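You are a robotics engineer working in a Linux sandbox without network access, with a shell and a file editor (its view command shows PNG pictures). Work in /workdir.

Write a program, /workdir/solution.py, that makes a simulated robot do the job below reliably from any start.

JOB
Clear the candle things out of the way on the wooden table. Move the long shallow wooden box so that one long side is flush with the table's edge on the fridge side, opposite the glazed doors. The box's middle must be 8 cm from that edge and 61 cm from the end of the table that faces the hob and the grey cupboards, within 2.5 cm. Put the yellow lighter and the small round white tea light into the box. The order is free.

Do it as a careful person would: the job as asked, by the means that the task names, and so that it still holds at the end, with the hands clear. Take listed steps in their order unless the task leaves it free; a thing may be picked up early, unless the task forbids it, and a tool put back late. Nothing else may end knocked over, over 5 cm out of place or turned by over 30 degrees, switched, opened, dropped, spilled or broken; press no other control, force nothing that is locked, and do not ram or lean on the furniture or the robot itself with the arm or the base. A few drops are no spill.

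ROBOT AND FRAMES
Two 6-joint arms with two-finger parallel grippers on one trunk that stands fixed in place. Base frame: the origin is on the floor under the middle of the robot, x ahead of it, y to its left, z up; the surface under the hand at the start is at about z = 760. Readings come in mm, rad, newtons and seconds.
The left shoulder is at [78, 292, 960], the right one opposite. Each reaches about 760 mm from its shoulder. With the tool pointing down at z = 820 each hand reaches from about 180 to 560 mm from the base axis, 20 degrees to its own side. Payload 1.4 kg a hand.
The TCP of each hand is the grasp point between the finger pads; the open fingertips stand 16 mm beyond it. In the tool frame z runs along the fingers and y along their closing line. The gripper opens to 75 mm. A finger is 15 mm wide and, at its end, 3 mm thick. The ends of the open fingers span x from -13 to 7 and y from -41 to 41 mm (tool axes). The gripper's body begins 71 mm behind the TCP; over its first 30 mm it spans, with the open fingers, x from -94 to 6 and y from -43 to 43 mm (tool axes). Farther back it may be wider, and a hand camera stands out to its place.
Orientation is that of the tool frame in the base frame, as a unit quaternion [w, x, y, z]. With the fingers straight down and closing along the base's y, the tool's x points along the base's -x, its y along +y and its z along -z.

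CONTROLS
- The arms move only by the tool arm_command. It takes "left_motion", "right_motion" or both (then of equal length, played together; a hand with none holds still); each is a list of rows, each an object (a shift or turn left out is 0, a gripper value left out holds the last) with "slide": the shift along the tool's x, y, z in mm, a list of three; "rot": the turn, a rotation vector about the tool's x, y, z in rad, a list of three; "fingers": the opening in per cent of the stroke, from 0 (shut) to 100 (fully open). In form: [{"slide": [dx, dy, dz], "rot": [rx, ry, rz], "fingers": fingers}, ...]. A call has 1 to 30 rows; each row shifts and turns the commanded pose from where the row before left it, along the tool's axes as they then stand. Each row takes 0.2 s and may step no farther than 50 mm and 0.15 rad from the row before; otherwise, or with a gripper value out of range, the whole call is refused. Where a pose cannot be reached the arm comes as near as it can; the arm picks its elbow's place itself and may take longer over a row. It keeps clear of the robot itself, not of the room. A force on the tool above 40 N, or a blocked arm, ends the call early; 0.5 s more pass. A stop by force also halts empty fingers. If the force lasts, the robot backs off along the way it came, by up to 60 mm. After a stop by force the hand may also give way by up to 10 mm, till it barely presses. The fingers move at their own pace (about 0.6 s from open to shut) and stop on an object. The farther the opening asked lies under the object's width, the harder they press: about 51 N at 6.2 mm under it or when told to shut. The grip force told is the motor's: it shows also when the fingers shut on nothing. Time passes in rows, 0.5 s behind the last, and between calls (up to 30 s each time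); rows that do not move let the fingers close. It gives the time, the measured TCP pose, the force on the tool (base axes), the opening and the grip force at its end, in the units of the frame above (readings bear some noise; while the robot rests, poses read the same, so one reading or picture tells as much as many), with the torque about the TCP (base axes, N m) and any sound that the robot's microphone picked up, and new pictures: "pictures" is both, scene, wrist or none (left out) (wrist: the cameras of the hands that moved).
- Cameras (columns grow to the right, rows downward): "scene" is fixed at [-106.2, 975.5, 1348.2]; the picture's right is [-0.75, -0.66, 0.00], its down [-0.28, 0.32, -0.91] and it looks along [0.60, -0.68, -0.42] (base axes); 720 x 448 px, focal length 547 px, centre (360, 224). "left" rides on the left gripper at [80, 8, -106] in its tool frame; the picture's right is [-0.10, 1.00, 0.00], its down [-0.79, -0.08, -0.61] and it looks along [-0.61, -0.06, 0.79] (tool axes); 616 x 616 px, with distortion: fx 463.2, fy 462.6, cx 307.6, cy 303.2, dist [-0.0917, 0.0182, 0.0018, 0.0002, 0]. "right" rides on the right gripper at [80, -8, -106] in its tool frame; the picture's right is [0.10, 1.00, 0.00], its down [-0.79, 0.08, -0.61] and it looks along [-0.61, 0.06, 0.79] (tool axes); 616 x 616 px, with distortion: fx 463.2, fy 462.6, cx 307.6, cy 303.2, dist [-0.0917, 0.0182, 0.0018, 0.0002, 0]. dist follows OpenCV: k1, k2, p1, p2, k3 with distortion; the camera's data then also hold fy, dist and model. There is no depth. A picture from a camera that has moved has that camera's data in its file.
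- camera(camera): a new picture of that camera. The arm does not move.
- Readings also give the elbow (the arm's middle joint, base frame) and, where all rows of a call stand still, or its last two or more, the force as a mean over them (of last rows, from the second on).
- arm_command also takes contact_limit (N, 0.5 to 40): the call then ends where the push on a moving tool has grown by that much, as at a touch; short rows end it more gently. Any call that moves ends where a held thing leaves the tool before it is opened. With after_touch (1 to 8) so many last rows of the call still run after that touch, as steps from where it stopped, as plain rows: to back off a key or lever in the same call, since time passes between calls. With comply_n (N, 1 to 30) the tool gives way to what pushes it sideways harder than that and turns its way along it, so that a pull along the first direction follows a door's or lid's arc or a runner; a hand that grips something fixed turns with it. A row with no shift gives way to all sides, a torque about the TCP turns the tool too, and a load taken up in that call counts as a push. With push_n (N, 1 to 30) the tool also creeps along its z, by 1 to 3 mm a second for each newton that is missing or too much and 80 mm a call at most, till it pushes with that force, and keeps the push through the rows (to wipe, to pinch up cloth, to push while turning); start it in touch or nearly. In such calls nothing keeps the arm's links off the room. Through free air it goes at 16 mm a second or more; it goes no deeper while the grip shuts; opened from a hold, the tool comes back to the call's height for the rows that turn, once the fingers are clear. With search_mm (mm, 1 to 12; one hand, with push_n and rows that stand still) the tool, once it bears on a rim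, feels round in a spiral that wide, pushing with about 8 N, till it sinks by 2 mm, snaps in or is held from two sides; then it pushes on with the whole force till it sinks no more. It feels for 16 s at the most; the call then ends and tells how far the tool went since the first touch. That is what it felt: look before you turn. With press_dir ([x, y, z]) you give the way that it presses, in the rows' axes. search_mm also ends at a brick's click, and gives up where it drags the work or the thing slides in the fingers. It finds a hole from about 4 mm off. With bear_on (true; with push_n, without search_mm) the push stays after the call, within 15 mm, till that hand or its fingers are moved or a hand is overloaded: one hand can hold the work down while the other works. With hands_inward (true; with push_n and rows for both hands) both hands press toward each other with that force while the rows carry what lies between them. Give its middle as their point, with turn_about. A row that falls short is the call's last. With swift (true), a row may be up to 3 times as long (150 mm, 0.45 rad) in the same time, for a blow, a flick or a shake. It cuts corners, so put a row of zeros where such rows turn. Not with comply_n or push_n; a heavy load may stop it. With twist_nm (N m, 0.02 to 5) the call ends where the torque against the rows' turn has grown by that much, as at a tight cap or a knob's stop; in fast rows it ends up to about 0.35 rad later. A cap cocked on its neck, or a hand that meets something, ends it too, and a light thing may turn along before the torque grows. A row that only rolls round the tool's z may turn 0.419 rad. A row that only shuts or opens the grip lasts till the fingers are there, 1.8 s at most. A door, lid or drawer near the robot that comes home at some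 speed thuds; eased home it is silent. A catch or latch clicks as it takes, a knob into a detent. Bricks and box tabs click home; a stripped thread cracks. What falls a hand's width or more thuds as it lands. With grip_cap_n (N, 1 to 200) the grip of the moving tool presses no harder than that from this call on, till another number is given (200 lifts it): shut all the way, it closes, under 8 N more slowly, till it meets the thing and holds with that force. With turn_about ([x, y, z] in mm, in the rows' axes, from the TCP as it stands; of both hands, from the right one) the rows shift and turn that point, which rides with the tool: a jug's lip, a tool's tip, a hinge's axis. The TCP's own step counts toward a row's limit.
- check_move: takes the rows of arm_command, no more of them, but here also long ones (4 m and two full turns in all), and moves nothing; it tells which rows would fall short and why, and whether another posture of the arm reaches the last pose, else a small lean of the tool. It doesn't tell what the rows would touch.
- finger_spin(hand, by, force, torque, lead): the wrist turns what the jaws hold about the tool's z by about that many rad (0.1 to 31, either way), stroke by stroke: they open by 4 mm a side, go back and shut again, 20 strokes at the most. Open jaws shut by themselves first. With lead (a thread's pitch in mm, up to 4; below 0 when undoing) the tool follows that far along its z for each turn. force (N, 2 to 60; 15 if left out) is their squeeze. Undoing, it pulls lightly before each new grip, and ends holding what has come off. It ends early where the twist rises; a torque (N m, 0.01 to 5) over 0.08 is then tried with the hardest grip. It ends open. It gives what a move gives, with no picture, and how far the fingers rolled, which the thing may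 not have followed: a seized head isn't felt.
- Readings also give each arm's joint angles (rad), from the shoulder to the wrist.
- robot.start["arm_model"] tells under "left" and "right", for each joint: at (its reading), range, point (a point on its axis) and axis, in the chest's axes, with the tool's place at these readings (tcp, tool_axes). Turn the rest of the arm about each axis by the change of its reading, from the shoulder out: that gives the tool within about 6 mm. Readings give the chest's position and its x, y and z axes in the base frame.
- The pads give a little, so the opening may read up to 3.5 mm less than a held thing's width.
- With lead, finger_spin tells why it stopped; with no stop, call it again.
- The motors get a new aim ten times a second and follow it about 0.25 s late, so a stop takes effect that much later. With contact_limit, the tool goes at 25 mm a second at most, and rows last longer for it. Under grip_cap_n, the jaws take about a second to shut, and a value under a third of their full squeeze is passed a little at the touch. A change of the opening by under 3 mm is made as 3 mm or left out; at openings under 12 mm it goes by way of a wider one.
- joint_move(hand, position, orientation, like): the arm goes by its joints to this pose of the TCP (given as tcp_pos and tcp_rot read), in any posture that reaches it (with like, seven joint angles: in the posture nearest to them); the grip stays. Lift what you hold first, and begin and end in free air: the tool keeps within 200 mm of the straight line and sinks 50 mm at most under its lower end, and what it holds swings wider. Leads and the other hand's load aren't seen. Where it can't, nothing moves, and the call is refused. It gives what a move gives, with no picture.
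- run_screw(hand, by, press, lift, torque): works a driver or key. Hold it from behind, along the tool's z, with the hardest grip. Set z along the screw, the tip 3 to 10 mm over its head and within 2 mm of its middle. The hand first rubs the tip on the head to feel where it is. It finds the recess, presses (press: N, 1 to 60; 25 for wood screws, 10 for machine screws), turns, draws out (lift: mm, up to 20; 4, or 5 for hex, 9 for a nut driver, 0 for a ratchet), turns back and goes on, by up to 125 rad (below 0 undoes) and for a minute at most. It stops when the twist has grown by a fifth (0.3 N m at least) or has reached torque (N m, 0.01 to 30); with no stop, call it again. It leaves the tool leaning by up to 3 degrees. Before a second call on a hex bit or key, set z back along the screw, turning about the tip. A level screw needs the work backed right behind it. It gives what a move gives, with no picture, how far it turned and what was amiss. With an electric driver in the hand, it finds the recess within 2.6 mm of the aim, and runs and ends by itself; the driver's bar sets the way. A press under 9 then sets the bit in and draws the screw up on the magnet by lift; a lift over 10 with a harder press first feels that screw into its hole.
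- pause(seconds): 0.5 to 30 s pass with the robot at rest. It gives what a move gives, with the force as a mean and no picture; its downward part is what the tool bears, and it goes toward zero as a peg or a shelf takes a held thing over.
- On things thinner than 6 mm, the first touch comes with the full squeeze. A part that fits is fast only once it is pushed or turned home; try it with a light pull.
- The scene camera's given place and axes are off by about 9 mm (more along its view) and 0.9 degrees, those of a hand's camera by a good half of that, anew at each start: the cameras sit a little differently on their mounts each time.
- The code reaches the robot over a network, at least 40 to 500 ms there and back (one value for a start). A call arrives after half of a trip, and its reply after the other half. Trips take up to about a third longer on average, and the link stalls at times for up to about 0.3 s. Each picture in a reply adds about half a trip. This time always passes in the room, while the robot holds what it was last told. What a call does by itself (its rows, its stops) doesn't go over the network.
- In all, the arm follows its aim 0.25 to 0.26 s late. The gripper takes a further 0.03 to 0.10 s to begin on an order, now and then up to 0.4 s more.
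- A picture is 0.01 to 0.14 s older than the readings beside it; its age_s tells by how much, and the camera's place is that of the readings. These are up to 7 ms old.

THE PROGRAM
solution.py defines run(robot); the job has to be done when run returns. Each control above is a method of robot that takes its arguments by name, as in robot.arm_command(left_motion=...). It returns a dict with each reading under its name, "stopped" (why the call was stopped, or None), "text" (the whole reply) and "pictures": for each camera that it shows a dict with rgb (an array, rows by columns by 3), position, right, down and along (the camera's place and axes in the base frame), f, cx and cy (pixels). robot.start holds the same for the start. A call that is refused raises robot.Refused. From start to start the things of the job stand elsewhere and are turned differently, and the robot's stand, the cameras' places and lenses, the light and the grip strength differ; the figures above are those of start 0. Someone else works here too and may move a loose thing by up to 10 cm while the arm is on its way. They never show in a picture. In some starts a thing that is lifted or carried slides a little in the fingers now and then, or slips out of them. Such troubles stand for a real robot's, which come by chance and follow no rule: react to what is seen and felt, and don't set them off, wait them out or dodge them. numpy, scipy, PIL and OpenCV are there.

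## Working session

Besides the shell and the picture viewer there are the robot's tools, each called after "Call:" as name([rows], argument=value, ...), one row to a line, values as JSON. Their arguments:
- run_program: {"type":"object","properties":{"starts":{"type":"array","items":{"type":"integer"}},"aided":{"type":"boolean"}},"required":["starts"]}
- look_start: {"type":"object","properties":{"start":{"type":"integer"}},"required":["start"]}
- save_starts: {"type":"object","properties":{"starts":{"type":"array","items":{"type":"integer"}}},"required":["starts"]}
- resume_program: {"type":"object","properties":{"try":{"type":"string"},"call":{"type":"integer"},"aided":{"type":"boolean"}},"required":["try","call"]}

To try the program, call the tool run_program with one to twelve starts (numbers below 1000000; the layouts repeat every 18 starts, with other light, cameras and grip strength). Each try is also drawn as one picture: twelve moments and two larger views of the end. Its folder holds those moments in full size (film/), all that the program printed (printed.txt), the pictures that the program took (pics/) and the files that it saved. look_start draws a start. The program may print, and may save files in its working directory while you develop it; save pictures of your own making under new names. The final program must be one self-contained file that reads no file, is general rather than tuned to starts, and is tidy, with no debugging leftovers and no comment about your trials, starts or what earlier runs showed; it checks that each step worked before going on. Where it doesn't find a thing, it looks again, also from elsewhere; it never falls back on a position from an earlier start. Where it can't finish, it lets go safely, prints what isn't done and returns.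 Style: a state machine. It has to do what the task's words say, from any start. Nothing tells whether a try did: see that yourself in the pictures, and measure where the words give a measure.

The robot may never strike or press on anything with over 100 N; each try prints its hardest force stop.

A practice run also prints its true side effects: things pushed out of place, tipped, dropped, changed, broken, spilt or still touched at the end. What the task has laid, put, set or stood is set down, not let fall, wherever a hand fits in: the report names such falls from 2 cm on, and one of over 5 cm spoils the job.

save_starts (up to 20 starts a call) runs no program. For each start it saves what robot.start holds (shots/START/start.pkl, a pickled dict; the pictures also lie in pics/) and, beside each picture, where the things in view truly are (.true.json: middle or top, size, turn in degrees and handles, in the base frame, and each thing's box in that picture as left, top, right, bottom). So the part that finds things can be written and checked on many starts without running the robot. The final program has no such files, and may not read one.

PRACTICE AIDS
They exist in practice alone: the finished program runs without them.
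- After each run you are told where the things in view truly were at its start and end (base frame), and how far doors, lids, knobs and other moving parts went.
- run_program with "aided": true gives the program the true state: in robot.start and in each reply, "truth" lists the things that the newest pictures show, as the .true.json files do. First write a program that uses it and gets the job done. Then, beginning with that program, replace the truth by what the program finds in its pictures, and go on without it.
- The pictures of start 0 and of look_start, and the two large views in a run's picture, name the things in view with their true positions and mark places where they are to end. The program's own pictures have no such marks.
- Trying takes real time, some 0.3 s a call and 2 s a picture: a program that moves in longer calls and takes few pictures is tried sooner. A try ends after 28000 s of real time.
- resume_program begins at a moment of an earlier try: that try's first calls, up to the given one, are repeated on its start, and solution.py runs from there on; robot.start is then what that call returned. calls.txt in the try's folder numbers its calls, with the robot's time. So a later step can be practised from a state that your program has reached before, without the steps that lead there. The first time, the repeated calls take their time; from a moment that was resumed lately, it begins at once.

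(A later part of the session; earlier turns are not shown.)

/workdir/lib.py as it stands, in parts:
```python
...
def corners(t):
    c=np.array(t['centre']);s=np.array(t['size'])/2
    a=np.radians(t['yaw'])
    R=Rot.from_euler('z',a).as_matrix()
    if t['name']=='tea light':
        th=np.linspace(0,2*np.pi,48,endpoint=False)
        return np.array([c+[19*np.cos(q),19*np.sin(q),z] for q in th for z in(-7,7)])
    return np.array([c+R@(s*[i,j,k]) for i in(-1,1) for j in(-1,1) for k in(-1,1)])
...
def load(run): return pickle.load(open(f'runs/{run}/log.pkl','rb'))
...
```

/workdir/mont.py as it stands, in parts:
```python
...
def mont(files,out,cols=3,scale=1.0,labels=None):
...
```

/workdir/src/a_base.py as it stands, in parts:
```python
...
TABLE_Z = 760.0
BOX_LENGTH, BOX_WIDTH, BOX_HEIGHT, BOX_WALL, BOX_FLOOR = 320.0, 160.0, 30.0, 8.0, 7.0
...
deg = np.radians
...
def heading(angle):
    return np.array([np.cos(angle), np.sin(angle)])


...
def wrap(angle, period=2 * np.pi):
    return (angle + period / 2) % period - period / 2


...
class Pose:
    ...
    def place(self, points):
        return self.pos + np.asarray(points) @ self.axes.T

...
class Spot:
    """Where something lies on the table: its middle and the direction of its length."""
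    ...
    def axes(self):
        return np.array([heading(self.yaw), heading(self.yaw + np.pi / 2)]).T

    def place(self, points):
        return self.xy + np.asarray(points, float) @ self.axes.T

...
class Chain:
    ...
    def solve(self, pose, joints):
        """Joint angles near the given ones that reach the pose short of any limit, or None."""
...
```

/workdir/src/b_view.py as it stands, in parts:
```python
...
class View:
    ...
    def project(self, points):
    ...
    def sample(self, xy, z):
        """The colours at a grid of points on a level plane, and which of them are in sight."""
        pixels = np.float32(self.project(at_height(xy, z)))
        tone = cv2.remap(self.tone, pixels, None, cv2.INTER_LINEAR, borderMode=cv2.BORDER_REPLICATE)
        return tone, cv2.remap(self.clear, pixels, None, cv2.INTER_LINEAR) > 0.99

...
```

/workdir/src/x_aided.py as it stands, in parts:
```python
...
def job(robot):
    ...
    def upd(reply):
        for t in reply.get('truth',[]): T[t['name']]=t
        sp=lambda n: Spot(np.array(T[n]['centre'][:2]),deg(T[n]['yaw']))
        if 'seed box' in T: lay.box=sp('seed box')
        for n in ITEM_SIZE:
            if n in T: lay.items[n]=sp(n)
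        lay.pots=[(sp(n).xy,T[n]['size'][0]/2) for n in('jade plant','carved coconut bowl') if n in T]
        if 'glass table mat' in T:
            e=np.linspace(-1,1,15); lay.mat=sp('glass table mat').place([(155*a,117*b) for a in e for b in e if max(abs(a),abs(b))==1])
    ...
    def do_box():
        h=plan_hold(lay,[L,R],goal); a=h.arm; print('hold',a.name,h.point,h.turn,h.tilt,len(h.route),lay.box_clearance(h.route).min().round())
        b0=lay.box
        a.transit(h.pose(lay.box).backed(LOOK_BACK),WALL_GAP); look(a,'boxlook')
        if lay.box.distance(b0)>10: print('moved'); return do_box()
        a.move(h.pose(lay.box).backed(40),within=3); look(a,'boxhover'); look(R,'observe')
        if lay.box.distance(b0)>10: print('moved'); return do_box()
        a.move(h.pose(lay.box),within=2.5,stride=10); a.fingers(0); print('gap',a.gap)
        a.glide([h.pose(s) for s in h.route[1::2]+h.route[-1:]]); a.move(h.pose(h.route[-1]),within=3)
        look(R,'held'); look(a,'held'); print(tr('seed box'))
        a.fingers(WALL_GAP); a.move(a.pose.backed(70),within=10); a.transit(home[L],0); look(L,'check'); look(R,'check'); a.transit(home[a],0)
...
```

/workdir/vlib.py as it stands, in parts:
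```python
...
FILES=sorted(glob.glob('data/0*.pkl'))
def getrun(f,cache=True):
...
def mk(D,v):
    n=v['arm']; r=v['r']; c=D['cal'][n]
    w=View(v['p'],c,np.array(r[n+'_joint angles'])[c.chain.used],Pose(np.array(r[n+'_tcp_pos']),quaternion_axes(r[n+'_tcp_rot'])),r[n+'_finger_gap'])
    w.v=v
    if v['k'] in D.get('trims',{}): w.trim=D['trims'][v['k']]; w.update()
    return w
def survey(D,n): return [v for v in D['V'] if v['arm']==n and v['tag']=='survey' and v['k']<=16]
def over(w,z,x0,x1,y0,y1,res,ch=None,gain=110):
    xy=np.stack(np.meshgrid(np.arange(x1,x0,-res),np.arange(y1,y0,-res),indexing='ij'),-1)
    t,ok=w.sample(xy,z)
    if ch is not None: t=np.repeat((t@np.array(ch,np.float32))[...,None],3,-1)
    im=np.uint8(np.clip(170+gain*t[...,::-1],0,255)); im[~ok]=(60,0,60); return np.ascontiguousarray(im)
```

View /workdir/pics/m.png

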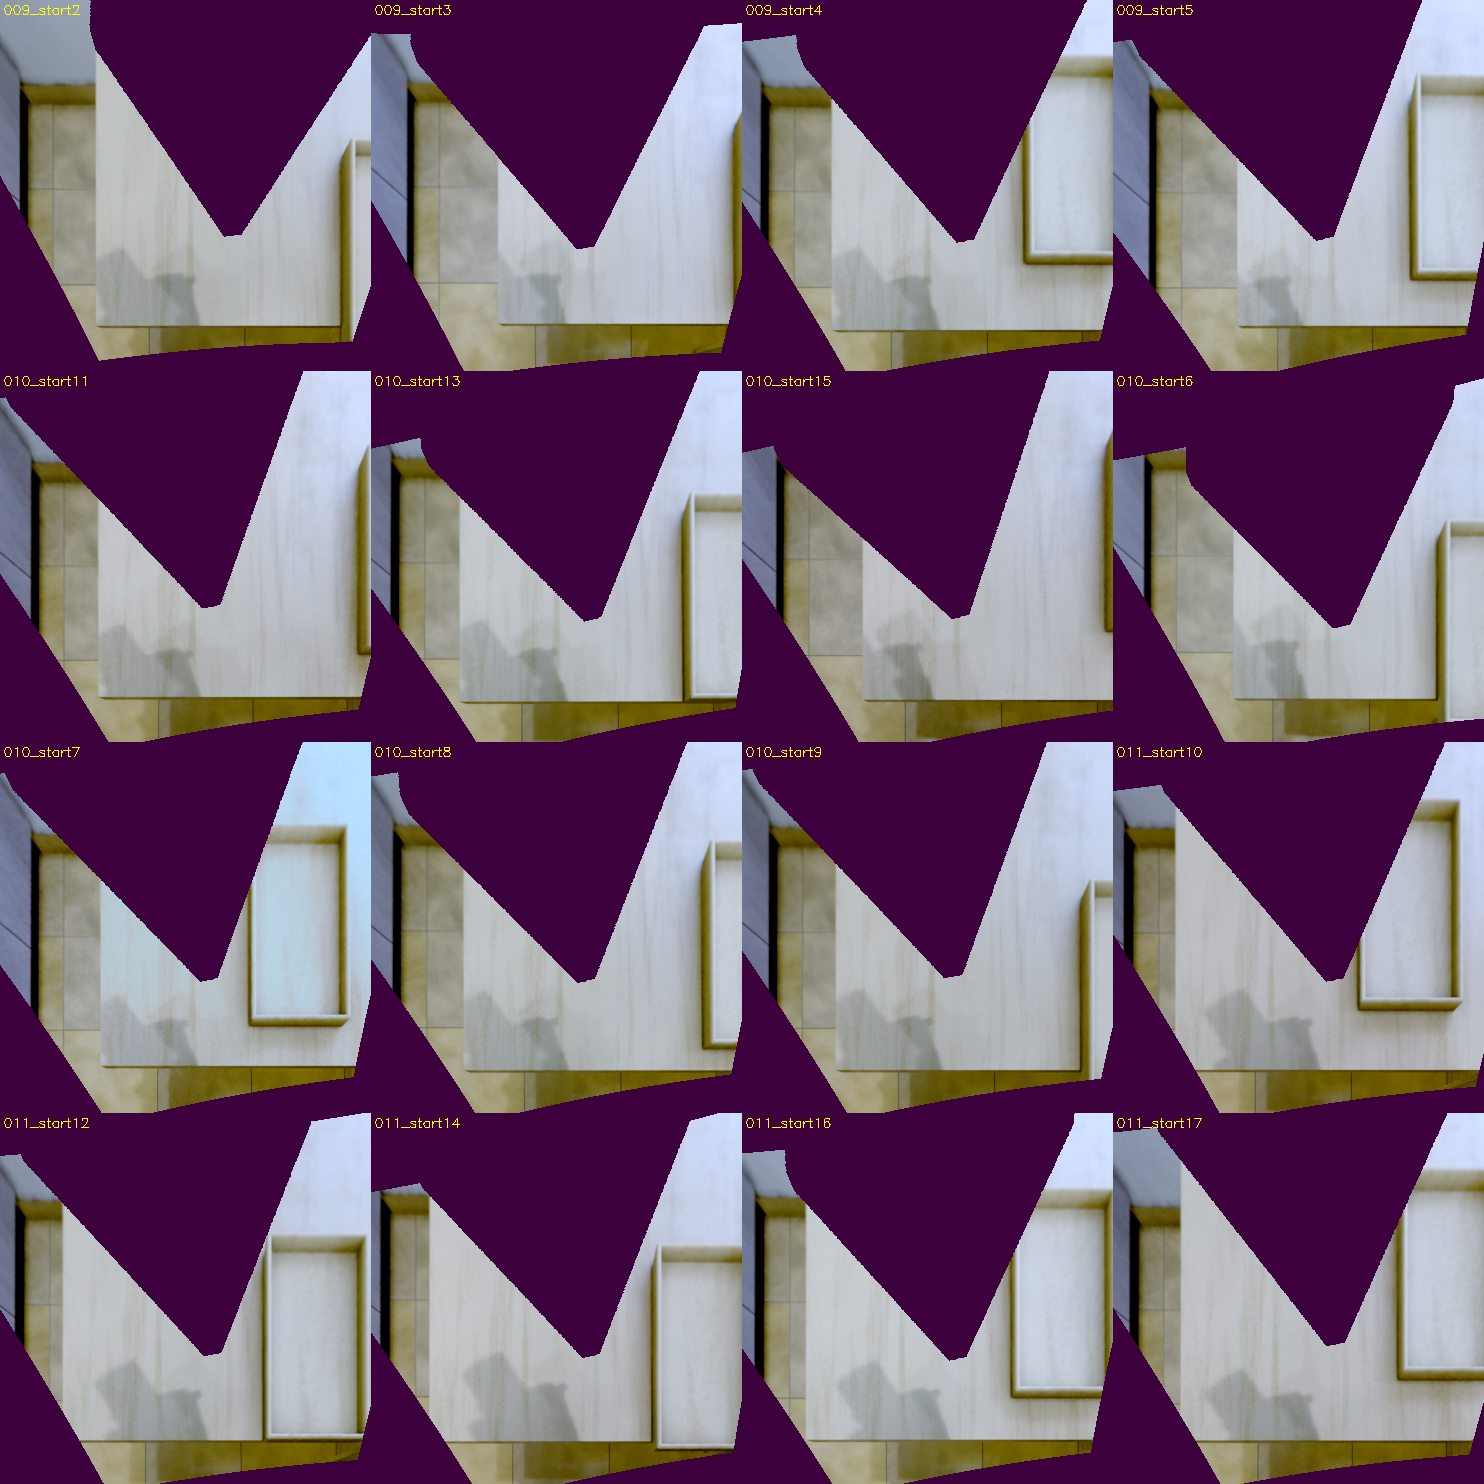

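```bash
cd /workdir && python - <<'E'
import os; os.chdir('/workdir')
exec(open('vlib.py').read())
ims=[];lab=[]
for f,idx in (('data/010_start7.pkl',None),('data/009_start4.pkl',None)):
    D=getrun(f); V=D['V']
    sel=[survey(D,'left')[1],survey(D,'left')[3],survey(D,'right')[0]]+[next(v for v in V if v['tag']==t and v['arm']==a) for t,a in(('boxlook','left'),('boxhover','left'))]+[V[-2],V[-1]]+[next(v for v in V if v['tag']==t) for t in('watch lighter',)]
    for v in sel:
        w=mk(D,v); b=v['T']['seed box']; s=Spot(np.array(b['centre'][:2]),deg(b['yaw']))
        g=np.stack(np.meshgrid(np.arange(-200,200,1.1),np.arange(-115,115,1.1),indexing='ij'),-1)
        t,ok=w.sample(s.place(g),790)
        im=np.uint8(np.clip(190+130*np.repeat(t[...,2:],3,-1),0,255)); im[~ok]=(60,0,60)
        for a in(-160,160):
            for c in(-80,80): cv2.circle(im,(int((c+115)/1.1),int((a+200)/1.1)),2,(0,0,255),-1)
        ims.append(im); lab.append(v['tag']+' '+v['arm'][0])
mont(ims,'pics/m.png',8,.95,lab)
E
```

```text
(no output)
```

View /workdir/pics/m.png

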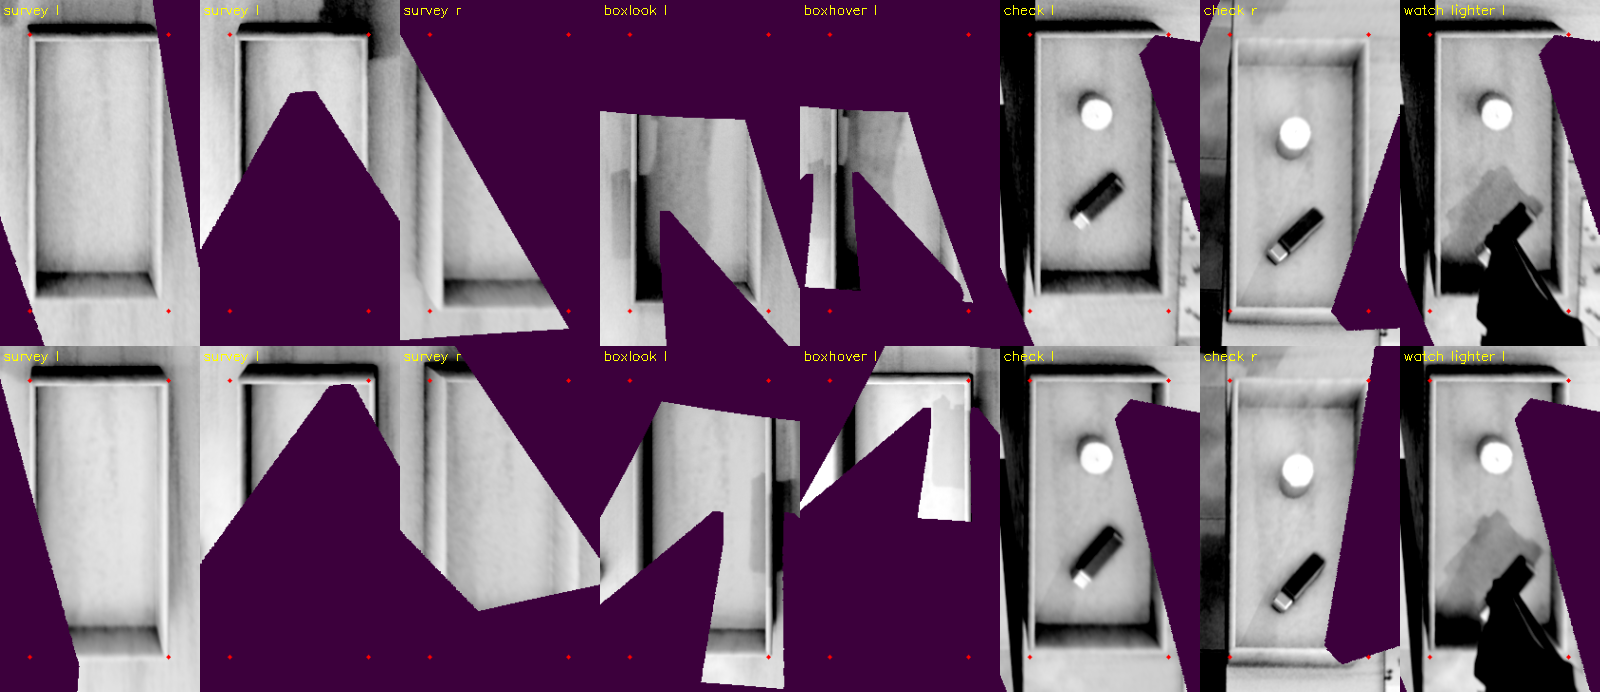

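```bash
cd /workdir && cat > src/b_find.py <<'E'


# ---------------------------------------------------------------------------- finding things

def grid(xs, ys):
    return np.stack(np.meshgrid(xs, ys, indexing="ij"), axis=-1)


def peak(values):
    """Where the values are greatest, to a fraction of a step."""
    k = int(np.clip(np.argmax(values), 1, len(values) - 2))
    before, at, after = values[k - 1:k + 2]
    return k + float(np.clip((after - before) / max(2 * (2 * at - before - after), 1e-9), -1, 1))


def find_brink(view, start, outward, reach, span):
    """How far from start, along outward, the wood ends in a straight edge of the given span; or None."""
    steps = np.arange(0.0, reach)
    tone, seen = view.sample(Spot(np.array(start, float), outward).place(grid(steps, np.arange(*span, 3.0))), TABLE_Z)
    lines = np.flatnonzero(seen.sum(axis=1) > 30)
    blue = np.full(len(steps), np.nan)
    blue[lines] = np.nanmedian(np.where(seen, tone[..., 2], np.nan)[lines], axis=1)
    drops = np.zeros(len(steps))
    for k in lines[(lines > 40) & (lines < len(steps) - 8)]:
        if np.isfinite(blue[k - 40:k + 8]).all():
            inside, outside = np.median(blue[k - 40:k]), np.nanpercentile(blue[k + 3:k + 60], 75)
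            if inside > -0.4 and inside - outside > 0.12:
                drops[k] = blue[k - 2] - blue[k + 2]
    found = np.flatnonzero(drops > 0.1)
    return found[0] - 1 + peak(drops[found[0] - 1:found[0] + 8]) if len(found) else None


def rim_shade(tone):
    """A grey in which the box's rim is bright and its walls are dark, and shadows count for little."""
    return 2.0 * tone[..., 2] - 1.3 * tone[..., 1]


def rim_response(shade, seen, toward, step):
    """How much each sample looks like the middle of a rim that runs along the second axis.

    The wall under a rim shows dark on the side of the camera, which toward tells by its sign.
    """
    def band(low, high):
        offsets = np.arange(-10, 10.01, step)
        weights = np.clip((np.minimum(offsets - low, high - offsets) + step / 2) / step, 0, 1)
        return ndimage.correlate1d(shade, weights / weights.sum(), axis=0)

    rim, ahead, behind = band(-3, 3.5), band(4.5, 9), band(-9, -4.5)
    near, far = np.where(toward > 0, ahead, behind), np.where(toward > 0, behind, ahead)
    response = np.tanh((rim - near) / 0.25) + 0.4 * np.tanh((rim - far) / 0.25)
    return response, ndimage.minimum_filter1d(seen, int(18 / step) + 1, axis=0, mode="constant")


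def search_box(view, area):
    """The places within the area that best match the box's rim."""
    step, (low, high) = 2.5, area
    middle, half = (low + high) / 2, np.linalg.norm(high - low) / 2 + 100
    line = np.arange(-half, half, step)
    xy = middle + grid(line, line)
    tone, seen = view.sample(xy, TABLE_Z + BOX_HEIGHT)
    layers = np.dstack([rim_shade(tone), seen, view.camera.pos[:2] - xy]).astype(np.float32)
    size, best = len(line), []
    long, wide = (round((side - BOX_WALL) / 2 / step) for side in (BOX_LENGTH, BOX_WIDTH))
    for yaw in deg(np.arange(0, 90, 2.0)):
        frame = Spot(middle, yaw)
        turn = cv2.getRotationMatrix2D((half / step, half / step), -np.degrees(yaw), 1.0)
        turned = cv2.warpAffine(layers, turn, (size, size))
        rims = []
        for axis, facing in enumerate(frame.axes.T):
            part = np.swapaxes(turned, 0, axis)
            response, valid = rim_response(part[..., 0], part[..., 1] > 0.99, part[..., 2:] @ facing, step)
            rims.append(ndimage.maximum_filter1d(np.where(valid, response - 0.2, 0), 3, axis=0))
        for extra, (a, b) in ((0.0, (long, wide)), (np.pi / 2, (wide, long))):
            score = wall_pair(rims[0], a, b) + wall_pair(rims[1], b, a).T
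            i, j = np.unravel_index(np.argmax(score), score.shape)
            best.append((score[i, j], Spot(frame.place([line[i], line[j]]), yaw + extra)))
    return [spot for _, spot in sorted(best, key=lambda found: -found[0])[:6]]


def wall_pair(rims, apart, half_length):
    walls = ndimage.uniform_filter1d(rims, 2 * half_length, axis=1, mode="constant") * half_length
    padded = np.pad(walls, ((apart, apart), (0, 0)))
    return padded[:-2 * apart] + padded[2 * apart:]


RIM_PIECES = [(side * np.pi / 2, (BOX_WIDTH - BOX_WALL) / 2, along) for side in (-1, 1) for along in (-112, -38, 38, 112)]
RIM_PIECES += [(side, (BOX_LENGTH - BOX_WALL) / 2, along) for side in (0, np.pi) for along in (-34, 34)]


def fit_box(view, guess):
    """Fit the box's rim near a guess. Returns the spot, and which pieces of rim are in sight and match.

    The rim's known size also tells how high the camera truly is, which is allowed for.
    """
    camera = view.camera.pos[:2]
    spread = np.array([12.0, 12.0, deg(4), 6.0 / (view.camera.pos[2] - TABLE_Z - BOX_HEIGHT)])
    change = np.zeros(4)  # shift, turn and relative size
    for reach in (14.0, 7.0, 4.0):
        spot, zoom = Spot(guess.xy + change[:2], guess.yaw + change[2]), 1 + change[3]
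        offsets = np.arange(-reach - 10, reach + 10.1, 1.0)
        rows, found, strengths = [], [], []
        for facing, distance, along in RIM_PIECES:
            wall = Spot(spot.xy, spot.yaw + facing)
            normal, middle = heading(wall.yaw), wall.place([distance, along])
            points = wall.place(grid(distance + offsets, along + np.arange(-32.0, 33.0, 2.0)))
            tone, seen = view.sample(camera + zoom * (points - camera), TABLE_Z + BOX_HEIGHT)
            response, valid = rim_response(rim_shade(tone), seen, normal @ (camera - middle), 1.0)
            whole = valid[10:-10].all(axis=0)
            profile = response[10:-10, whole].mean(axis=1) if whole.sum() > 10 else np.full(3, np.nan)
            strengths.append(profile.max())
            found.append(peak(np.nan_to_num(profile)) - reach)
            rows.append([*normal, -along, normal @ (middle - camera)])
        rows, found, strengths = np.array(rows), np.array(found), np.array(strengths)
        weights, step = np.clip(np.nan_to_num(strengths) - 0.15, 0, 0.5), np.zeros(4)
        for width in (reach, reach / 3, reach / 4):
            trust = weights / (1 + ((found - rows @ step) / width) ** 2) ** 2
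            step = np.linalg.solve(rows.T * trust @ rows + np.diag(spread ** -2),
                                   rows.T * trust @ found - change / spread ** 2)
        change += step
    matched = (strengths > 0.25) & (np.abs(found - rows @ step) < 2.5)
    return Spot(guess.xy + change[:2], guess.yaw + change[2]), np.isfinite(strengths), matched, change[3], strengths, found - rows @ step
E
cat > t_edge.py <<'E'
from vlib import *
for f in FILES:
    D=getrun(f); s=f[5:-4].ljust(12); 
    for v in survey(D,'left')+[D['V'][-2]]+survey(D,'right')+[D['V'][-1]]:
        w=mk(D,v); y=w.camera.pos[1]
        n=find_brink(w,[450,y],np.pi,350,(-300,300)); e=find_brink(w,[260,300],np.pi/2,600,(-400,0)) if v['arm']=='left' else None
        s+=f" {v['arm'][0]}[{'' if n is None else round(450-n-246)}{'' if e is None else ','+str(round(300+e-D['ty']-337.3))}]".ljust(10)
    print(s)
E
python t_edge.py
```

```text
009_start2   l[1,0]    l[2]      l[]       l[2]      l[-27]    l[29]     r[-7]     r[]       r[-4]     r[-3]    
009_start3   l[4,-3]   l[-2]     l[]       l[41,-8]  l[31]     l[21]     r[43]     r[]       r[2]      r[10]    
009_start4   l[124,-324] l[133,-319] l[,-320]  l[-1,12]  l[127,-323] l[7]      r[-3]     r[]       r[2]      r[3]     
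009_start5   l[96,2]   l[3]      l[]       l[97,2]   l[4]      l[6]      r[8]      r[]       r[4]      r[11]    
010_start11  l[1,-4]   l[2]      l[]       l[90,2]   l[87]     l[9]      r[1]      r[]       r[1]      r[4]     
010_start13  l[3,13]   l[-1]     l[]       l[6,13]   l[3]      l[10]     r[-3]     r[]       r[0]      r[-1]    
010_start15  l[-5,8]   l[1]      l[135]    l[135,6]  l[137]    l[6]      r[-6]     r[]       r[-2]     r[16]    
010_start6   l[-2,9]   l[-1]     l[]       l[1,0]    l[2]      l[19]     r[0]      r[]       r[5]      r[4]     
010_start7   l[86,-264] l[90]     l[,-262]  l[5,-260] l[6,-268] l[71]     r[-1]     r[]       r[3]      r[9]     
010_start8   l[-3,6]   l[-1]     l[]       l[48,9]   l[0]      l[4]      r[58]     r[]       r[5]      r[14]    
010_start9   l[-3,4]   l[-3]     l[]       l[-2,5]   l[-29]    l[77]     r[-6]     r[]       r[-2]     r[9]     
011_start10  l[117,-307] l[-1,-298] l[,-302]  l[-2,-304] l[113,-307] l[8]      r[-1]     r[]       r[-1]     r[2]     
011_start12  l[0,-340] l[6]      l[]       l[7,-346] l[1,-337] l[15]     r[-5]     r[]       r[-3]     r[0]     
011_start14  l[-3,-372] l[1]      l[]       l[1,-371] l[3,-376] l[3]      r[-3]     r[]       r[-2]     r[129]   
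011_start16  l[86,-351] l[85]     l[,-341]  l[0,2]    l[80,-348] l[3]      r[-4]     r[]       r[-2]     r[11]    
011_start17  l[-2,-376] l[125,-357] l[,-361]  l[-1]     l[116,-372] l[5]      r[-8]     r[]       r[-5]     r[129]   
```

```bash
cd /workdir && python - <<'E'
s=open('src/b_find.py').read()
s=s.replace("blue[lines] = np.nanmedian(np.where(seen, tone[..., 2], np.nan)[lines], axis=1)","blue[lines] = np.nanpercentile(np.where(seen, tone[..., 2], np.nan)[lines], 80, axis=1)")
s=s.replace("np.nanpercentile(blue[k + 3:k + 60], 75)","np.nanmax(blue[k + 4:k + 50])")
open('src/b_find.py','w').write(s)
E
python t_edge.py
cat > t_box.py <<'E'
from vlib import *
from multiprocessing import Pool
AREA=(np.array([280.,-150]),np.array([650.,450]))
def one(f):
    D=getrun(f); out=[]
    for v in D['V']:
        if v['tag'].split()[0] not in sys.argv[1].split(','): continue
        w=mk(D,v); b=v['T']['seed box']; t=Spot(np.array(b['centre'][:2]),deg(b['yaw'])); t0=time.time()
        C=search_box(w,AREA); F=[fit_box(w,c) for c in C]; t0=time.time()-t0
        r=max(F,key=lambda r:np.nansum(r[4]*r[2])-.3*(r[1]&~r[2]).sum())
        out.append((f[5:-4],v['k'],v['tag'],v['arm'],r[0].xy-t.xy,np.degrees(wrap(r[0].yaw-t.yaw,np.pi)),r[1],r[2],r[3],r[4],r[5],t0,w.camera.pos[2]-790))
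    return out
if __name__=='__main__':
    with Pool(2) as p: R=sum(p.map(one,FILES),[])
    pickle.dump(R,open('data/box.pk','wb'))
    for r in R:
        if r[0] in sys.argv[2].split(','): print(r[0],r[1],r[2],r[3][0],r[4],round(r[5],1),''.join('#' if m else '.' if s else ' ' for s,m in zip(r[6],r[7])),round(r[8]*r[12],1),(r[9]*10).round(0),round(r[11],1))
E
time OMP_NUM_THREADS=1 python t_box.py survey,check 009_start2,010_start7
```

```text
009_start2   l[1,0]    l[-79]    l[]       l[-23]    l[-67]    l[23]     r[-7]     r[]       r[-4]     r[-3]    
009_start3   l[6,-3]   l[-2]     l[]       l[2,-8]   l[35]     l[24]     r[2]      r[]       r[2]      r[2]     
009_start4   l[-6,-326] l[0]      l[,-323]  l[-1,12]  l[-71,-324] l[-69]    r[-3]     r[]       r[2]      r[2]     
009_start5   l[2,2]    l[3]      l[]       l[2,2]    l[-81]    l[-71]    r[8]      r[]       r[3]      r[3]     
010_start11  l[1,-4]   l[2]      l[]       l[1,2]    l[89]     l[13]     r[1]      r[]       r[1]      r[1]     
010_start13  l[-7,13]  l[-1]     l[]       l[8,13]   l[-73]    l[-72]    r[-3]     r[]       r[0]      r[-1]    
010_start15  l[-4,8]   l[2]      l[]       l[0,5]    l[-73]    l[12]     r[-6]     r[]       r[-2]     r[1]     
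010_start6   l[-2,9]   l[-84]    l[]       l[,0]     l[-69]    l[23]     r[0]      r[]       r[5]      r[4]     
010_start7   l[88,-264] l[6]      l[]       l[5,-259] l[9,-267] l[13]     r[-1]     r[]       r[3]      r[3]     
010_start8   l[-3,6]   l[0]      l[]       l[-2,9]   l[48]     l[-72]    r[6]      r[]       r[5]      r[5]     
010_start9   l[-3,4]   l[-84]    l[]       l[-26,5]  l[-79]    l[13]     r[-6]     r[]       r[-2]     r[-2]    
011_start10  l[117,-311] l[-1,-298] l[,-302]  l[-1,-305] l[-70,-307] l[-69]    r[-1]     r[]       r[-1]     r[-2]    
011_start12  l[-2,-340] l[-2]     l[]       l[0,-335] l[-69]    l[18]     r[-5]     r[]       r[-3]     r[-1]    
011_start14  l[-13,-374] l[1]      l[]       l[-9,-371] l[-66]    l[-67]    r[-3]     r[]       r[-2]     r[-2]    
011_start16  l[-1,-351] l[-3]     l[]       l[-1,-345] l[-68,-351] l[-70]    r[-4]     r[]       r[-2]     r[-1]    
011_start17  l[-2,-1]  l[1]      l[]       l[-1,-368] l[-69,-373] l[-66]    r[-8]     r[]       r[-5]     r[-8]    
009_start2 2 survey l [1.9 0.6] 0.5     ######   0.0 [nan nan nan nan 13. 10. 10. 10.  9.  9. nan nan] 0.5
009_start2 4 survey r [-7.8  5.1] 0.0 ######   # # 1.8 [13. 13. 13. 13. 10.  9. nan nan nan 10. nan 12.] 0.5
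009_start2 6 survey r [ 210.3 -276.4] -0.3  .#.##..##.  0.2 [nan  7.  4.  5. 11.  8.  0.  2. 10.  9.  6. nan] 0.5
009_start2 8 survey l [ 2.5 -4.3] -0.0 ######  ## # -0.3 [13. 10.  9.  9. 11. 11. nan nan 11. 11. nan  9.] 0.5
009_start2 10 survey l [ 4.1 -1.8] 0.6  #####  ##   1.0 [nan 10. 11. 12. 13. 11. nan nan 10. 10. nan nan] 0.5
009_start2 12 survey l [ 2.7 -0.4] 0.2   ## #####   -1.8 [nan nan 11. 10. nan 11. 11. 11. 11. 12. nan nan] 0.5
009_start2 14 survey r [-3.7  2.7] 0.3 ##   ###  ## 2.9 [ 9.  8. nan nan nan  5.  6.  6. nan nan 11. 11.] 0.5
009_start2 16 survey l [ 1.6 -0.6] -0.3 ######  ## # 1.4 [13. 11. 10. 10. 10. 10. nan nan 11. 12. nan  9.] 0.5
009_start2 54 check l [1.  2.3] 0.4     ######## -0.4 [nan nan nan nan 11. 11. 11. 13. 13. 11.  9.  9.] 0.5
009_start2 55 check r [-4.5  1.8] 0.4     ######## 2.5 [nan nan nan nan 12. 12. 12. 12.  7.  6. 12. 12.] 0.5
009_start2 64 survey l [0.6 3. ] 0.3     ######## -1.2 [nan nan nan nan 11. 11. 11. 13. 13. 11.  9.  9.] 0.5
009_start2 104 check l [0.6 2. ] 0.5     ######## -0.4 [nan nan nan nan 11. 11. 11. 13. 13. 11.  9.  9.] 0.5
009_start2 105 check r [-4.4  1.8] 0.4     ######## 2.3 [nan nan nan nan 13. 12. 12. 12.  7.  6. 12. 12.] 0.5
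009_start2 141 check l [0.1 2.3] 0.3     ######## -0.3 [nan nan nan nan 11. 11. 11. 13. 13. 11.  9.  9.] 0.5
009_start2 142 check r [-3.8  0.9] 0.3     ######## 3.0 [nan nan nan nan 13. 12. 12. 12.  7.  6. 12. 12.] 0.5
010_start7 2 survey l [ 5.  -1.6] -0.3  ########### -9.1 [nan 11. 11. 11. 11. 10. 10. 10. 10. 11.  9.  9.] 0.5
010_start7 4 survey r [ -77.7 -356.4] -0.1 ##   ###  ## -0.6 [ 4.  3. nan nan nan 10. 10. 10. nan nan 10. 10.] 0.5
010_start7 6 survey r [ 115.8 -437. ] -0.8  #####.###   -2.0 [nan  5.  5.  6. 11.  8.  1.  3.  9.  9. nan nan] 0.5
010_start7 8 survey l [ 8.7 -1.9] -0.1 ####### #### -10.1 [13. 13. 12. 10. 12. 11. 11. nan  9.  9. 10. 11.] 0.5
010_start7 10 survey l [ 6.7 -4.1] -0.3  #####  ##   -5.0 [nan 12. 11. 10. 13. 11. nan nan  9.  9. nan nan] 0.5
010_start7 12 survey l [-86.3  -0.9] 0.4 ###  ##.  ## -5.1 [ 4. 11. 10. nan nan  9.  6.  4. nan nan 10.  7.] 0.5
010_start7 14 survey r [ -69.8 -380.1] -2.0   ##..####   0.5 [nan nan 10. 10.  1.  1.  7.  6. 10. 10. nan nan] 0.5
010_start7 16 survey l [ 7.  -4.4] -0.1 ############ -8.4 [12. 10. 10. 10. 13. 11.  9.  9.  9.  9. 10. 11.] 0.5
010_start7 50 check l [ 7.7 -1.6] -0.7 ##  ######## -9.0 [12. 12. nan nan 11. 11. 11. 12. 13. 11.  9.  9.] 0.5
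010_start7 51 check r [ 1. -3.] -0.1  ########### -0.9 [nan 12. 11. 11. 12. 11. 11. 12.  8.  6. 12. 12.] 0.5
010_start7 92 check l [ 8.9 -0.7] -0.5 ##  ######## -8.4 [12. 12. nan nan 11. 12. 11. 13. 13. 11.  9.  9.] 0.5
010_start7 93 check r [ 1.1 -3.5] -0.2  ########### -0.5 [nan 12. 11. 11. 12. 12. 11. 12.  8.  6. 13. 12.] 0.5
010_start7 133 check l [ 8.3 -1.5] -0.5 ##  ######## -8.4 [12. 12. nan nan 11. 12. 11. 13. 13. 11.  9. 10.] 0.6
010_start7 134 check r [ 2.8 -4.5] -0.4   ########## -0.1 [nan nan 11. 11. 12. 12. 11. 12.  8.  6. 13. 12.] 0.5
real	1m0.267s
user	1m58.093s
sys	0m1.244s
```

```bash
cd /workdir && python - <<'E'
import os; os.chdir('/workdir')
exec(open('vlib.py').read())
np.set_printoptions(precision=2)
for f in FILES[::2]:
    D=getrun(f); w=mk(D,survey(D,'left')[0]); e=D['ty']+337
    def st(x0,x1,y0,y1):
        t,ok=w.sample(grid(np.arange(x0,x1,3.),np.arange(y0,y1,3.)),760); t=t[ok]
        return np.percentile(t[:,2]-t[:,1],[10,50,90]),np.percentile(t[:,1],[10,50,90])
    print(f[5:-4].ljust(12),'in',*st(255,400,e-100,e-10),'out',*st(255,400,e+10,e+40),'near',*st(215,236,e-150,e))
E
```

```text
009_start2   in [-0.05 -0.02 -0.01] [-0.12 -0.08  0.16] out [-0.23 -0.11 -0.09] [-0.17 -0.11 -0.03] near [-0.57 -0.35 -0.26] [-0.72 -0.31 -0.09]
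009_start4   in [-0.01  0.02  0.04] [-0.06  0.01  0.25] out [-0.23 -0.09 -0.04] [-0.11 -0.05  0.04] near [-0.61 -0.32 -0.24] [-0.66 -0.21 -0.02]
010_start11  in [-0.05 -0.01  0.01] [-0.12 -0.06  0.19] out [-0.29 -0.13 -0.1 ] [-0.19 -0.12 -0.04] near [-0.53 -0.33 -0.27] [-0.68 -0.15 -0.08]
010_start15  in [-0.06 -0.01  0.03] [-0.36 -0.06  0.15] out [-0.21 -0.08 -0.05] [-0.18 -0.13 -0.04] near [-0.66 -0.4  -0.26] [-0.78 -0.47 -0.25]
010_start7   in [0.01 0.05 0.07] [-0.04  0.02  0.27] out [-0.21 -0.07 -0.03] [-0.12 -0.04  0.05] near [-0.53 -0.26 -0.18] [-0.61 -0.12  0.03]
010_start9   in [-0.05 -0.01  0.01] [-0.13 -0.08  0.17] out [-0.25 -0.11 -0.09] [-0.19 -0.13 -0.04] near [-0.52 -0.33 -0.25] [-0.69 -0.23 -0.05]
011_start12  in [-0.02  0.    0.02] [-0.08  0.15  0.22] out [-0.28 -0.12 -0.09] [-0.27 -0.16 -0.06] near [-0.38 -0.27 -0.21] [-0.34 -0.07 -0.03]
011_start16  in [-0.01  0.02  0.03] [0.   0.2  0.27] out [-0.26 -0.12 -0.08] [-0.23 -0.1  -0.03] near [-0.35 -0.24 -0.19] [-0.29 -0.01  0.03]
```

```bash
cd /workdir && python - <<'E'
s=open('src/b_find.py').read()
a=s.index('def find_brink'); b=s.index('def rim_shade')
s=s[:a]+'''def find_brink(view, ray, reach, span, box):
    """How far along a ray the wood ends in a straight edge across the given span, or None."""
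    xy = ray.place(grid(np.arange(0.0, reach), np.arange(*span, 3.0)))
    tone, seen = view.sample(xy, TABLE_Z)
    at_rim = xy + (view.camera.pos[:2] - xy) * BOX_HEIGHT / (view.camera.pos[2] - TABLE_Z)
    seen &= np.minimum(box.outside(xy, BOX_LENGTH, BOX_WIDTH), box.outside(at_rim, BOX_LENGTH, BOX_WIDTH)) > 8
    shade = ndimage.uniform_filter1d(rim_shade(tone), 3, axis=1)
    broad = ndimage.uniform_filter1d(shade, 9, axis=0)
    valid = ndimage.minimum_filter1d(seen, 21, axis=0, mode="constant")
    counts = np.maximum(valid.sum(axis=1), 1)
    drops = np.roll(broad, 6, axis=0) - np.roll(broad, -6, axis=0)
    found = np.flatnonzero((((drops > 0.12) & valid).sum(axis=1) / counts > 0.75) & (counts > 35))
    if len(found) == 0:
        return None
    first = found[0]
    slope = -np.gradient(shade[first - 2:first + 14, valid[first]].mean(axis=1))
    return first - 2 + peak(slope)


'''+s[b:]
s=s.replace('''def rim_response(shade, seen, toward, step):''','''def rim_response(shade, seen, toward, step):''')
s=s.replace('''    response = np.tanh((rim - near) / 0.25) + 0.4 * np.tanh((rim - far) / 0.25)
''','''    response = np.tanh((rim - near) / 0.25) + 0.4 * np.tanh((rim - far) / 0.25)
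    response = np.where((rim < 0.5) & (rim > -0.9), response, np.minimum(response, 0))
''')
s=s.replace("response - 0.2, 0)","response - 0.45, 0)")
s=s.replace('''    return [spot for _, spot in sorted(best, key=lambda found: -found[0])[:6]]
''','''    spots = []
    for _, spot in sorted(best, key=lambda found: -found[0]):
        if all(spot.distance(other) > 15 or abs(wrap(spot.yaw - other.yaw, np.pi)) > deg(7) for other in spots):
            spots.append(spot)
    return spots[:4]
''')
open('src/b_find.py','w').write(s)
E
cat > t_edge.py <<'E'
from vlib import *
for f in FILES:
    D=getrun(f); s=f[5:-4].ljust(12); 
    for v in survey(D,'left')+[D['V'][-2]]+survey(D,'right')+[D['V'][-1]]:
        w=mk(D,v); y=w.camera.pos[1]; b=v['T']['seed box']; t=Spot(np.array(b['centre'][:2]),deg(b['yaw']))
        n=find_brink(w,Spot(np.array([400,y]),np.pi),300,(-300,300),t); e=find_brink(w,Spot(np.array([260,300]),np.pi/2),600,(-400,0),t) if v['arm']=='left' else None
        s+=f" {v['arm'][0]}[{'' if n is None else round(400-n-246)}{'' if e is None else ','+str(round(300+e-D['ty']-337.3))}]".ljust(10)
    print(s)
E
python t_edge.py; OMP_NUM_THREADS=1 python t_box.py survey,check none; cat > t_box2.py <<'E'
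import pickle,numpy as np
np.set_printoptions(precision=1,suppress=True,linewidth=200)
R=pickle.load(open('data/box.pk','rb'))
from collections import Counter
good=Counter();
for r in R:
    ok=np.linalg.norm(r[4])<16 and abs(r[5])<2; m=int(r[7].sum()); u=int((r[6]&~r[7]).sum())
    if ok: good[(m,u)]+=1
    elif m>=5 and u<=2: print(r[0],r[1],r[2],r[3][0],r[4],round(r[5],1),''.join('#' if m else '.' if s else ' ' for s,m in zip(r[6],r[7])),round(r[8]*r[12],1),(r[9]*10).round(0))
print(sorted(good.items()),len(R))
E
python t_box2.py
```

```text
009_start2   l[1,-165] l[2]      l[]       l[2]      l[-67]    l[0]      r[-8]     r[]       r[-4]     r[-4]    
009_start3   l[4,-126] l[-3]     l[]       l[2,-7]   l[-1]     l[-1]     r[2]      r[]       r[2]      r[1]     
009_start4   l[-6,-157] l[0]      l[]       l[-2,13]  l[0]      l[0]      r[-3]     r[]       r[1]      r[1]     
009_start5   l[1,-163] l[3]      l[]       l[2,3]    l[4]      l[5]      r[7]      r[]       r[3]      r[-95]   
010_start11  l[0,-169] l[1]      l[]       l[1,3]    l[2]      l[2]      r[1]      r[]       r[1]      r[-84]   
010_start13  l[-7,-157] l[-2]     l[]       l[-3,13]  l[-74]    l[-1]     r[-3]     r[]       r[-1]     r[-2]    
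010_start15  l[-5,8]   l[1]      l[]       l[0,6]    l[3]      l[3]      r[-6]     r[]       r[-2]     r[0]     
010_start6   l[-3,9]   l[-1]     l[]       l[0,0]    l[1]      l[0]      r[-1]     r[]       r[4]      r[4]     
010_start7   l[4,-169] l[5]      l[]       l[4,-8]   l[6]      l[6]      r[-1]     r[]       r[2]      r[2]     
010_start8   l[-4,-162] l[-1]     l[]       l[-2,10]  l[0]      l[0]      r[5]      r[]       r[4]      r[4]     
010_start9   l[-3,-164] l[-3]     l[]       l[-2,6]   l[-80]    l[-2]     r[-6]     r[]       r[-2]     r[-3]    
011_start10  l[-3,8]   l[-1]     l[]       l[-2]     l[-2]     l[-8]     r[-1]     r[]       r[-2]     r[-3]    
011_start12  l[-2,7]   l[-2]     l[]       l[0]      l[-74]    l[-4]     r[-6]     r[]       r[-4]     r[-3]    
011_start14  l[-3,14]  l[0]      l[]       l[1]      l[-67]    l[2]      r[-3]     r[]       r[-2]     r[-3]    
011_start16  l[-1,5]   l[-4]     l[]       l[-1]     l[0]      l[-75]    r[-4]     r[]       r[-2]     r[-2]    
011_start17  l[-2,-1]  l[1]      l[]       l[-2]     l[-1]     l[-71]    r[-9]     r[]       r[-5]     r[-5]    
009_start3 2 survey l [-259.9  245.2] -89.8 ####    #    -0.3 [10. 10. 10. 10. nan nan nan nan  9. nan nan nan]
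009_start4 12 survey l [-351.8   68.5] -89.9 ####    #  . -0.1 [10. 10.  9. 10. nan nan nan nan  8. nan nan -1.]
009_start4 14 survey r [-344.3 -353.1] -89.9 ####    #    -0.8 [10. 10. 10. 10. nan nan nan nan  3. nan nan nan]
009_start5 2 survey l [-315.4  135. ] -89.9 ####    #    -0.1 [10. 10. 10.  9. nan nan nan nan  9. nan nan nan]
009_start5 4 survey r [  8.  -15.1] 0.2 ##  ###  ### -0.7 [11. 10. nan nan  9.  6.  7. nan nan  9. 10. 10.]
009_start5 6 survey r [  0.8 -16.8] -0.3  #####  ##   -2.2 [nan  8.  7.  8.  6.  5. nan nan 10.  9. nan nan]
010_start15 8 survey l [-120.9  -54. ] -0.3 ###    .  ## 0.5 [10. 10.  5. nan nan nan nan  5. nan nan 10. 10.]
010_start15 14 survey r [-353.2 -213.7] 89.9 ####    #    0.0 [10. 10. 10. 10. nan nan nan nan  4. nan nan nan]
010_start6 8 survey l [ -0.2 -17. ] -0.2 ######  ##   -0.8 [13. 11. 10. 12. 12. 11. nan nan 11. 12. nan nan]
010_start6 14 survey r [-187.3 -334.7] -90.0 ####    #    -0.4 [10. 10. 10. 10. nan nan nan nan  3. nan nan nan]
010_start6 53 check l [-16.8  -7.2] 1.4     ######## 1.2 [nan nan nan nan 14. 14. 14. 14. 12. 10.  9. 10.]
010_start6 92 check l [-17.   -7.5] 1.3     ######## 0.9 [nan nan nan nan 14. 14. 14. 14. 12. 10.  9. 10.]
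010_start6 134 check l [-17.5  -7.7] 1.2     ######## 0.9 [nan nan nan nan 14. 14. 14. 14. 12. 10.  8. 10.]
010_start7 4 survey r [ -77.7 -356.4] -0.1 ##   ###  ## -0.4 [ 4.  3. nan nan nan 10. 10. 10. nan nan 10. 10.]
010_start7 14 survey r [-302.4 -410.8] -89.8 ####    #    0.6 [10. 10. 10. 10. nan nan nan nan  4. nan nan nan]
011_start10 4 survey r [-110.4 -325.9] -0.1 ##   ###  ## 2.7 [ 5.  3. nan nan nan  9. 10. 10. nan nan 10. 11.]
011_start10 14 survey r [-105. -185.] 1.0 ##   ##.  ## 3.2 [10. 10. nan nan nan  7.  5. -1. nan nan 10. 10.]
011_start12 4 survey r [  -9.4 -278.5] -0.0 ..   ###  ## -0.2 [ 1.  1. nan nan nan  8. 10. 10. nan nan 10. 10.]
011_start12 14 survey r [  -2.8 -138.1] -0.3 ##   ###  ## -4.0 [ 9.  8. nan nan nan  6.  7.  6. nan nan  8. 10.]
011_start17 4 survey r [-117.5 -242.5] -0.1 ..   ###  ## 0.4 [ 1.  0. nan nan nan  9. 10. 10. nan nan 10. 10.]
011_start17 6 survey r [11.6 15.2] -0.3  ###..  ##   -0.0 [nan  7.  6.  7.  5.  3. nan nan  9. 10. nan nan]
011_start17 14 survey r [-341.1 -296.2] -89.9 ####    #    -0.7 [10. 10. 10. 10. nan nan nan nan  3. nan nan nan]
[((4, 0), 3), ((4, 1), 1), ((5, 0), 9), ((5, 1), 1), ((6, 0), 13), ((6, 1), 1), ((7, 0), 20), ((7, 1), 2), ((8, 0), 43), ((8, 1), 2), ((8, 3), 1), ((9, 0), 38), ((9, 1), 3), ((10, 0), 48), ((11, 0), 10), ((12, 0), 4)] 226
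```

```bash
cd /workdir && python - <<'E'
import os; os.chdir('/workdir')
exec(open('vlib.py').read())
R=pickle.load(open('data/box.pk','rb'))
for f in FILES:
    s=f[5:-4]; print(s.ljust(12),*[f"{r[1]}:({r[4][0]:.0f},{r[4][1]:.0f},{r[5]:.1f},h{r[8]*r[12]:.0f})" for r in R if r[0]==s and r[3]=='left' and np.linalg.norm(r[4])<25 and r[1]<90])
D=getrun('data/010_start6.pkl'); v=D['V'][-2]; w=mk(D,v)
im=np.ascontiguousarray(v['p']['rgb'][...,::-1]); b=v['T']['seed box']
for u in w.project(corners(b)): cv2.circle(im,tuple(np.int32(u)),2,(0,0,255),-1)
w1=mk(D,survey(D,'left')[0]);
im2=np.ascontiguousarray(w1.rgb[...,::-1])
mont([im,over(w,790,170,800,-200,430,1.02),im2],'pics/m.png',3,.8)
E
```

```text
009_start2   2:(-2,1,0.4,h-0) 8:(2,-4,0.0,h-0) 10:(4,-2,0.9,h1) 12:(3,-0,0.3,h-1) 16:(2,-0,-0.0,h1) 54:(1,2,0.5,h-0) 64:(1,3,0.4,h-1)
009_start3   8:(-1,-7,-0.1,h-2) 10:(2,-3,-0.3,h-1) 12:(-1,-3,0.3,h-4) 16:(0,-5,0.1,h-3) 60:(1,-4,-0.3,h-4)
009_start4   2:(-6,8,0.9,h-5) 8:(-0,-3,0.0,h4) 10:(1,1,-0.0,h5) 16:(1,4,0.1,h3) 61:(1,5,-0.4,h2)
009_start5   8:(3,-3,0.1,h-2) 10:(6,-2,0.1,h1) 12:(1,4,0.9,h-1) 16:(4,-3,-0.0,h-2) 55:(6,0,-0.7,h-1)
010_start11  2:(-4,-3,0.7,h-1) 8:(1,-1,-0.5,h3) 10:(0,-0,-0.1,h-0) 12:(4,0,0.4,h-6) 16:(3,0,0.1,h-1) 50:(3,2,-0.4,h0) 61:(3,3,-0.4,h-1)
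010_start13  2:(-5,4,0.6,h-2) 8:(-1,-5,-0.1,h5) 10:(4,-0,1.3,h3) 12:(-4,2,-0.2,h4) 16:(-0,4,0.4,h7)
010_start15  2:(-10,10,0.4,h-1) 10:(4,-5,0.0,h5) 12:(-0,4,0.6,h-4) 16:(2,-5,0.6,h-1) 56:(3,-4,-0.7,h1)
010_start6   2:(-4,9,0.1,h-0) 8:(-0,-17,-0.2,h-1) 10:(8,-8,0.3,h2) 12:(1,-0,-0.6,h-1) 16:(1,-10,0.0,h1) 53:(-17,-7,1.4,h1)
010_start7   2:(4,3,1.2,h-8) 8:(9,-2,-0.2,h-10) 10:(6,-4,-0.6,h-5) 12:(5,-1,-0.8,h-6) 16:(7,-5,-0.4,h-8) 50:(8,-2,-0.7,h-9)
010_start8   2:(-0,-2,0.6,h-5) 8:(-1,-2,0.1,h3) 10:(2,1,-0.2,h3) 12:(-3,1,0.2,h0) 16:(0,1,0.1,h5) 51:(1,2,-0.6,h3)
010_start9   2:(-0,-3,0.5,h0) 8:(-3,-5,-0.0,h4) 10:(-4,-1,0.2,h3) 12:(-2,-2,-0.5,h5) 16:(-1,-1,-0.3,h7) 57:(-2,1,-0.6,h5)
011_start10  2:(-4,4,0.6,h-1) 8:(-1,-6,-0.3,h2) 10:(4,-2,-0.3,h2) 12:(-2,-3,-1.7,h3) 16:(-3,3,0.4,h4) 60:(-2,4,-0.3,h3)
011_start12  2:(-2,2,0.2,h0) 8:(-1,-5,-0.1,h1) 10:(4,-0,0.3,h2) 12:(-0,0,-0.6,h3) 16:(2,5,0.3,h5) 49:(0,5,-0.7,h0) 88:(0,5,-0.6,h0)
011_start14  2:(-3,9,0.1,h-1) 8:(0,-10,-0.1,h2) 10:(6,-4,0.6,h4) 12:(1,4,-0.4,h2) 16:(3,4,0.3,h4) 52:(2,4,-0.2,h2)
011_start16  2:(2,-0,0.3,h-4) 8:(-3,-3,0.0,h1) 10:(-0,-1,0.1,h4) 12:(-0,-4,-0.9,h2) 16:(1,-0,0.3,h3) 62:(-1,0,-0.0,h1)
011_start17  2:(-0,-3,0.6,h-4) 8:(2,1,-0.1,h-0) 10:(6,5,0.0,h3) 12:(-1,-0,-0.8,h0) 16:(-1,3,0.2,h0) 53:(0,4,0.0,h-1)
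```

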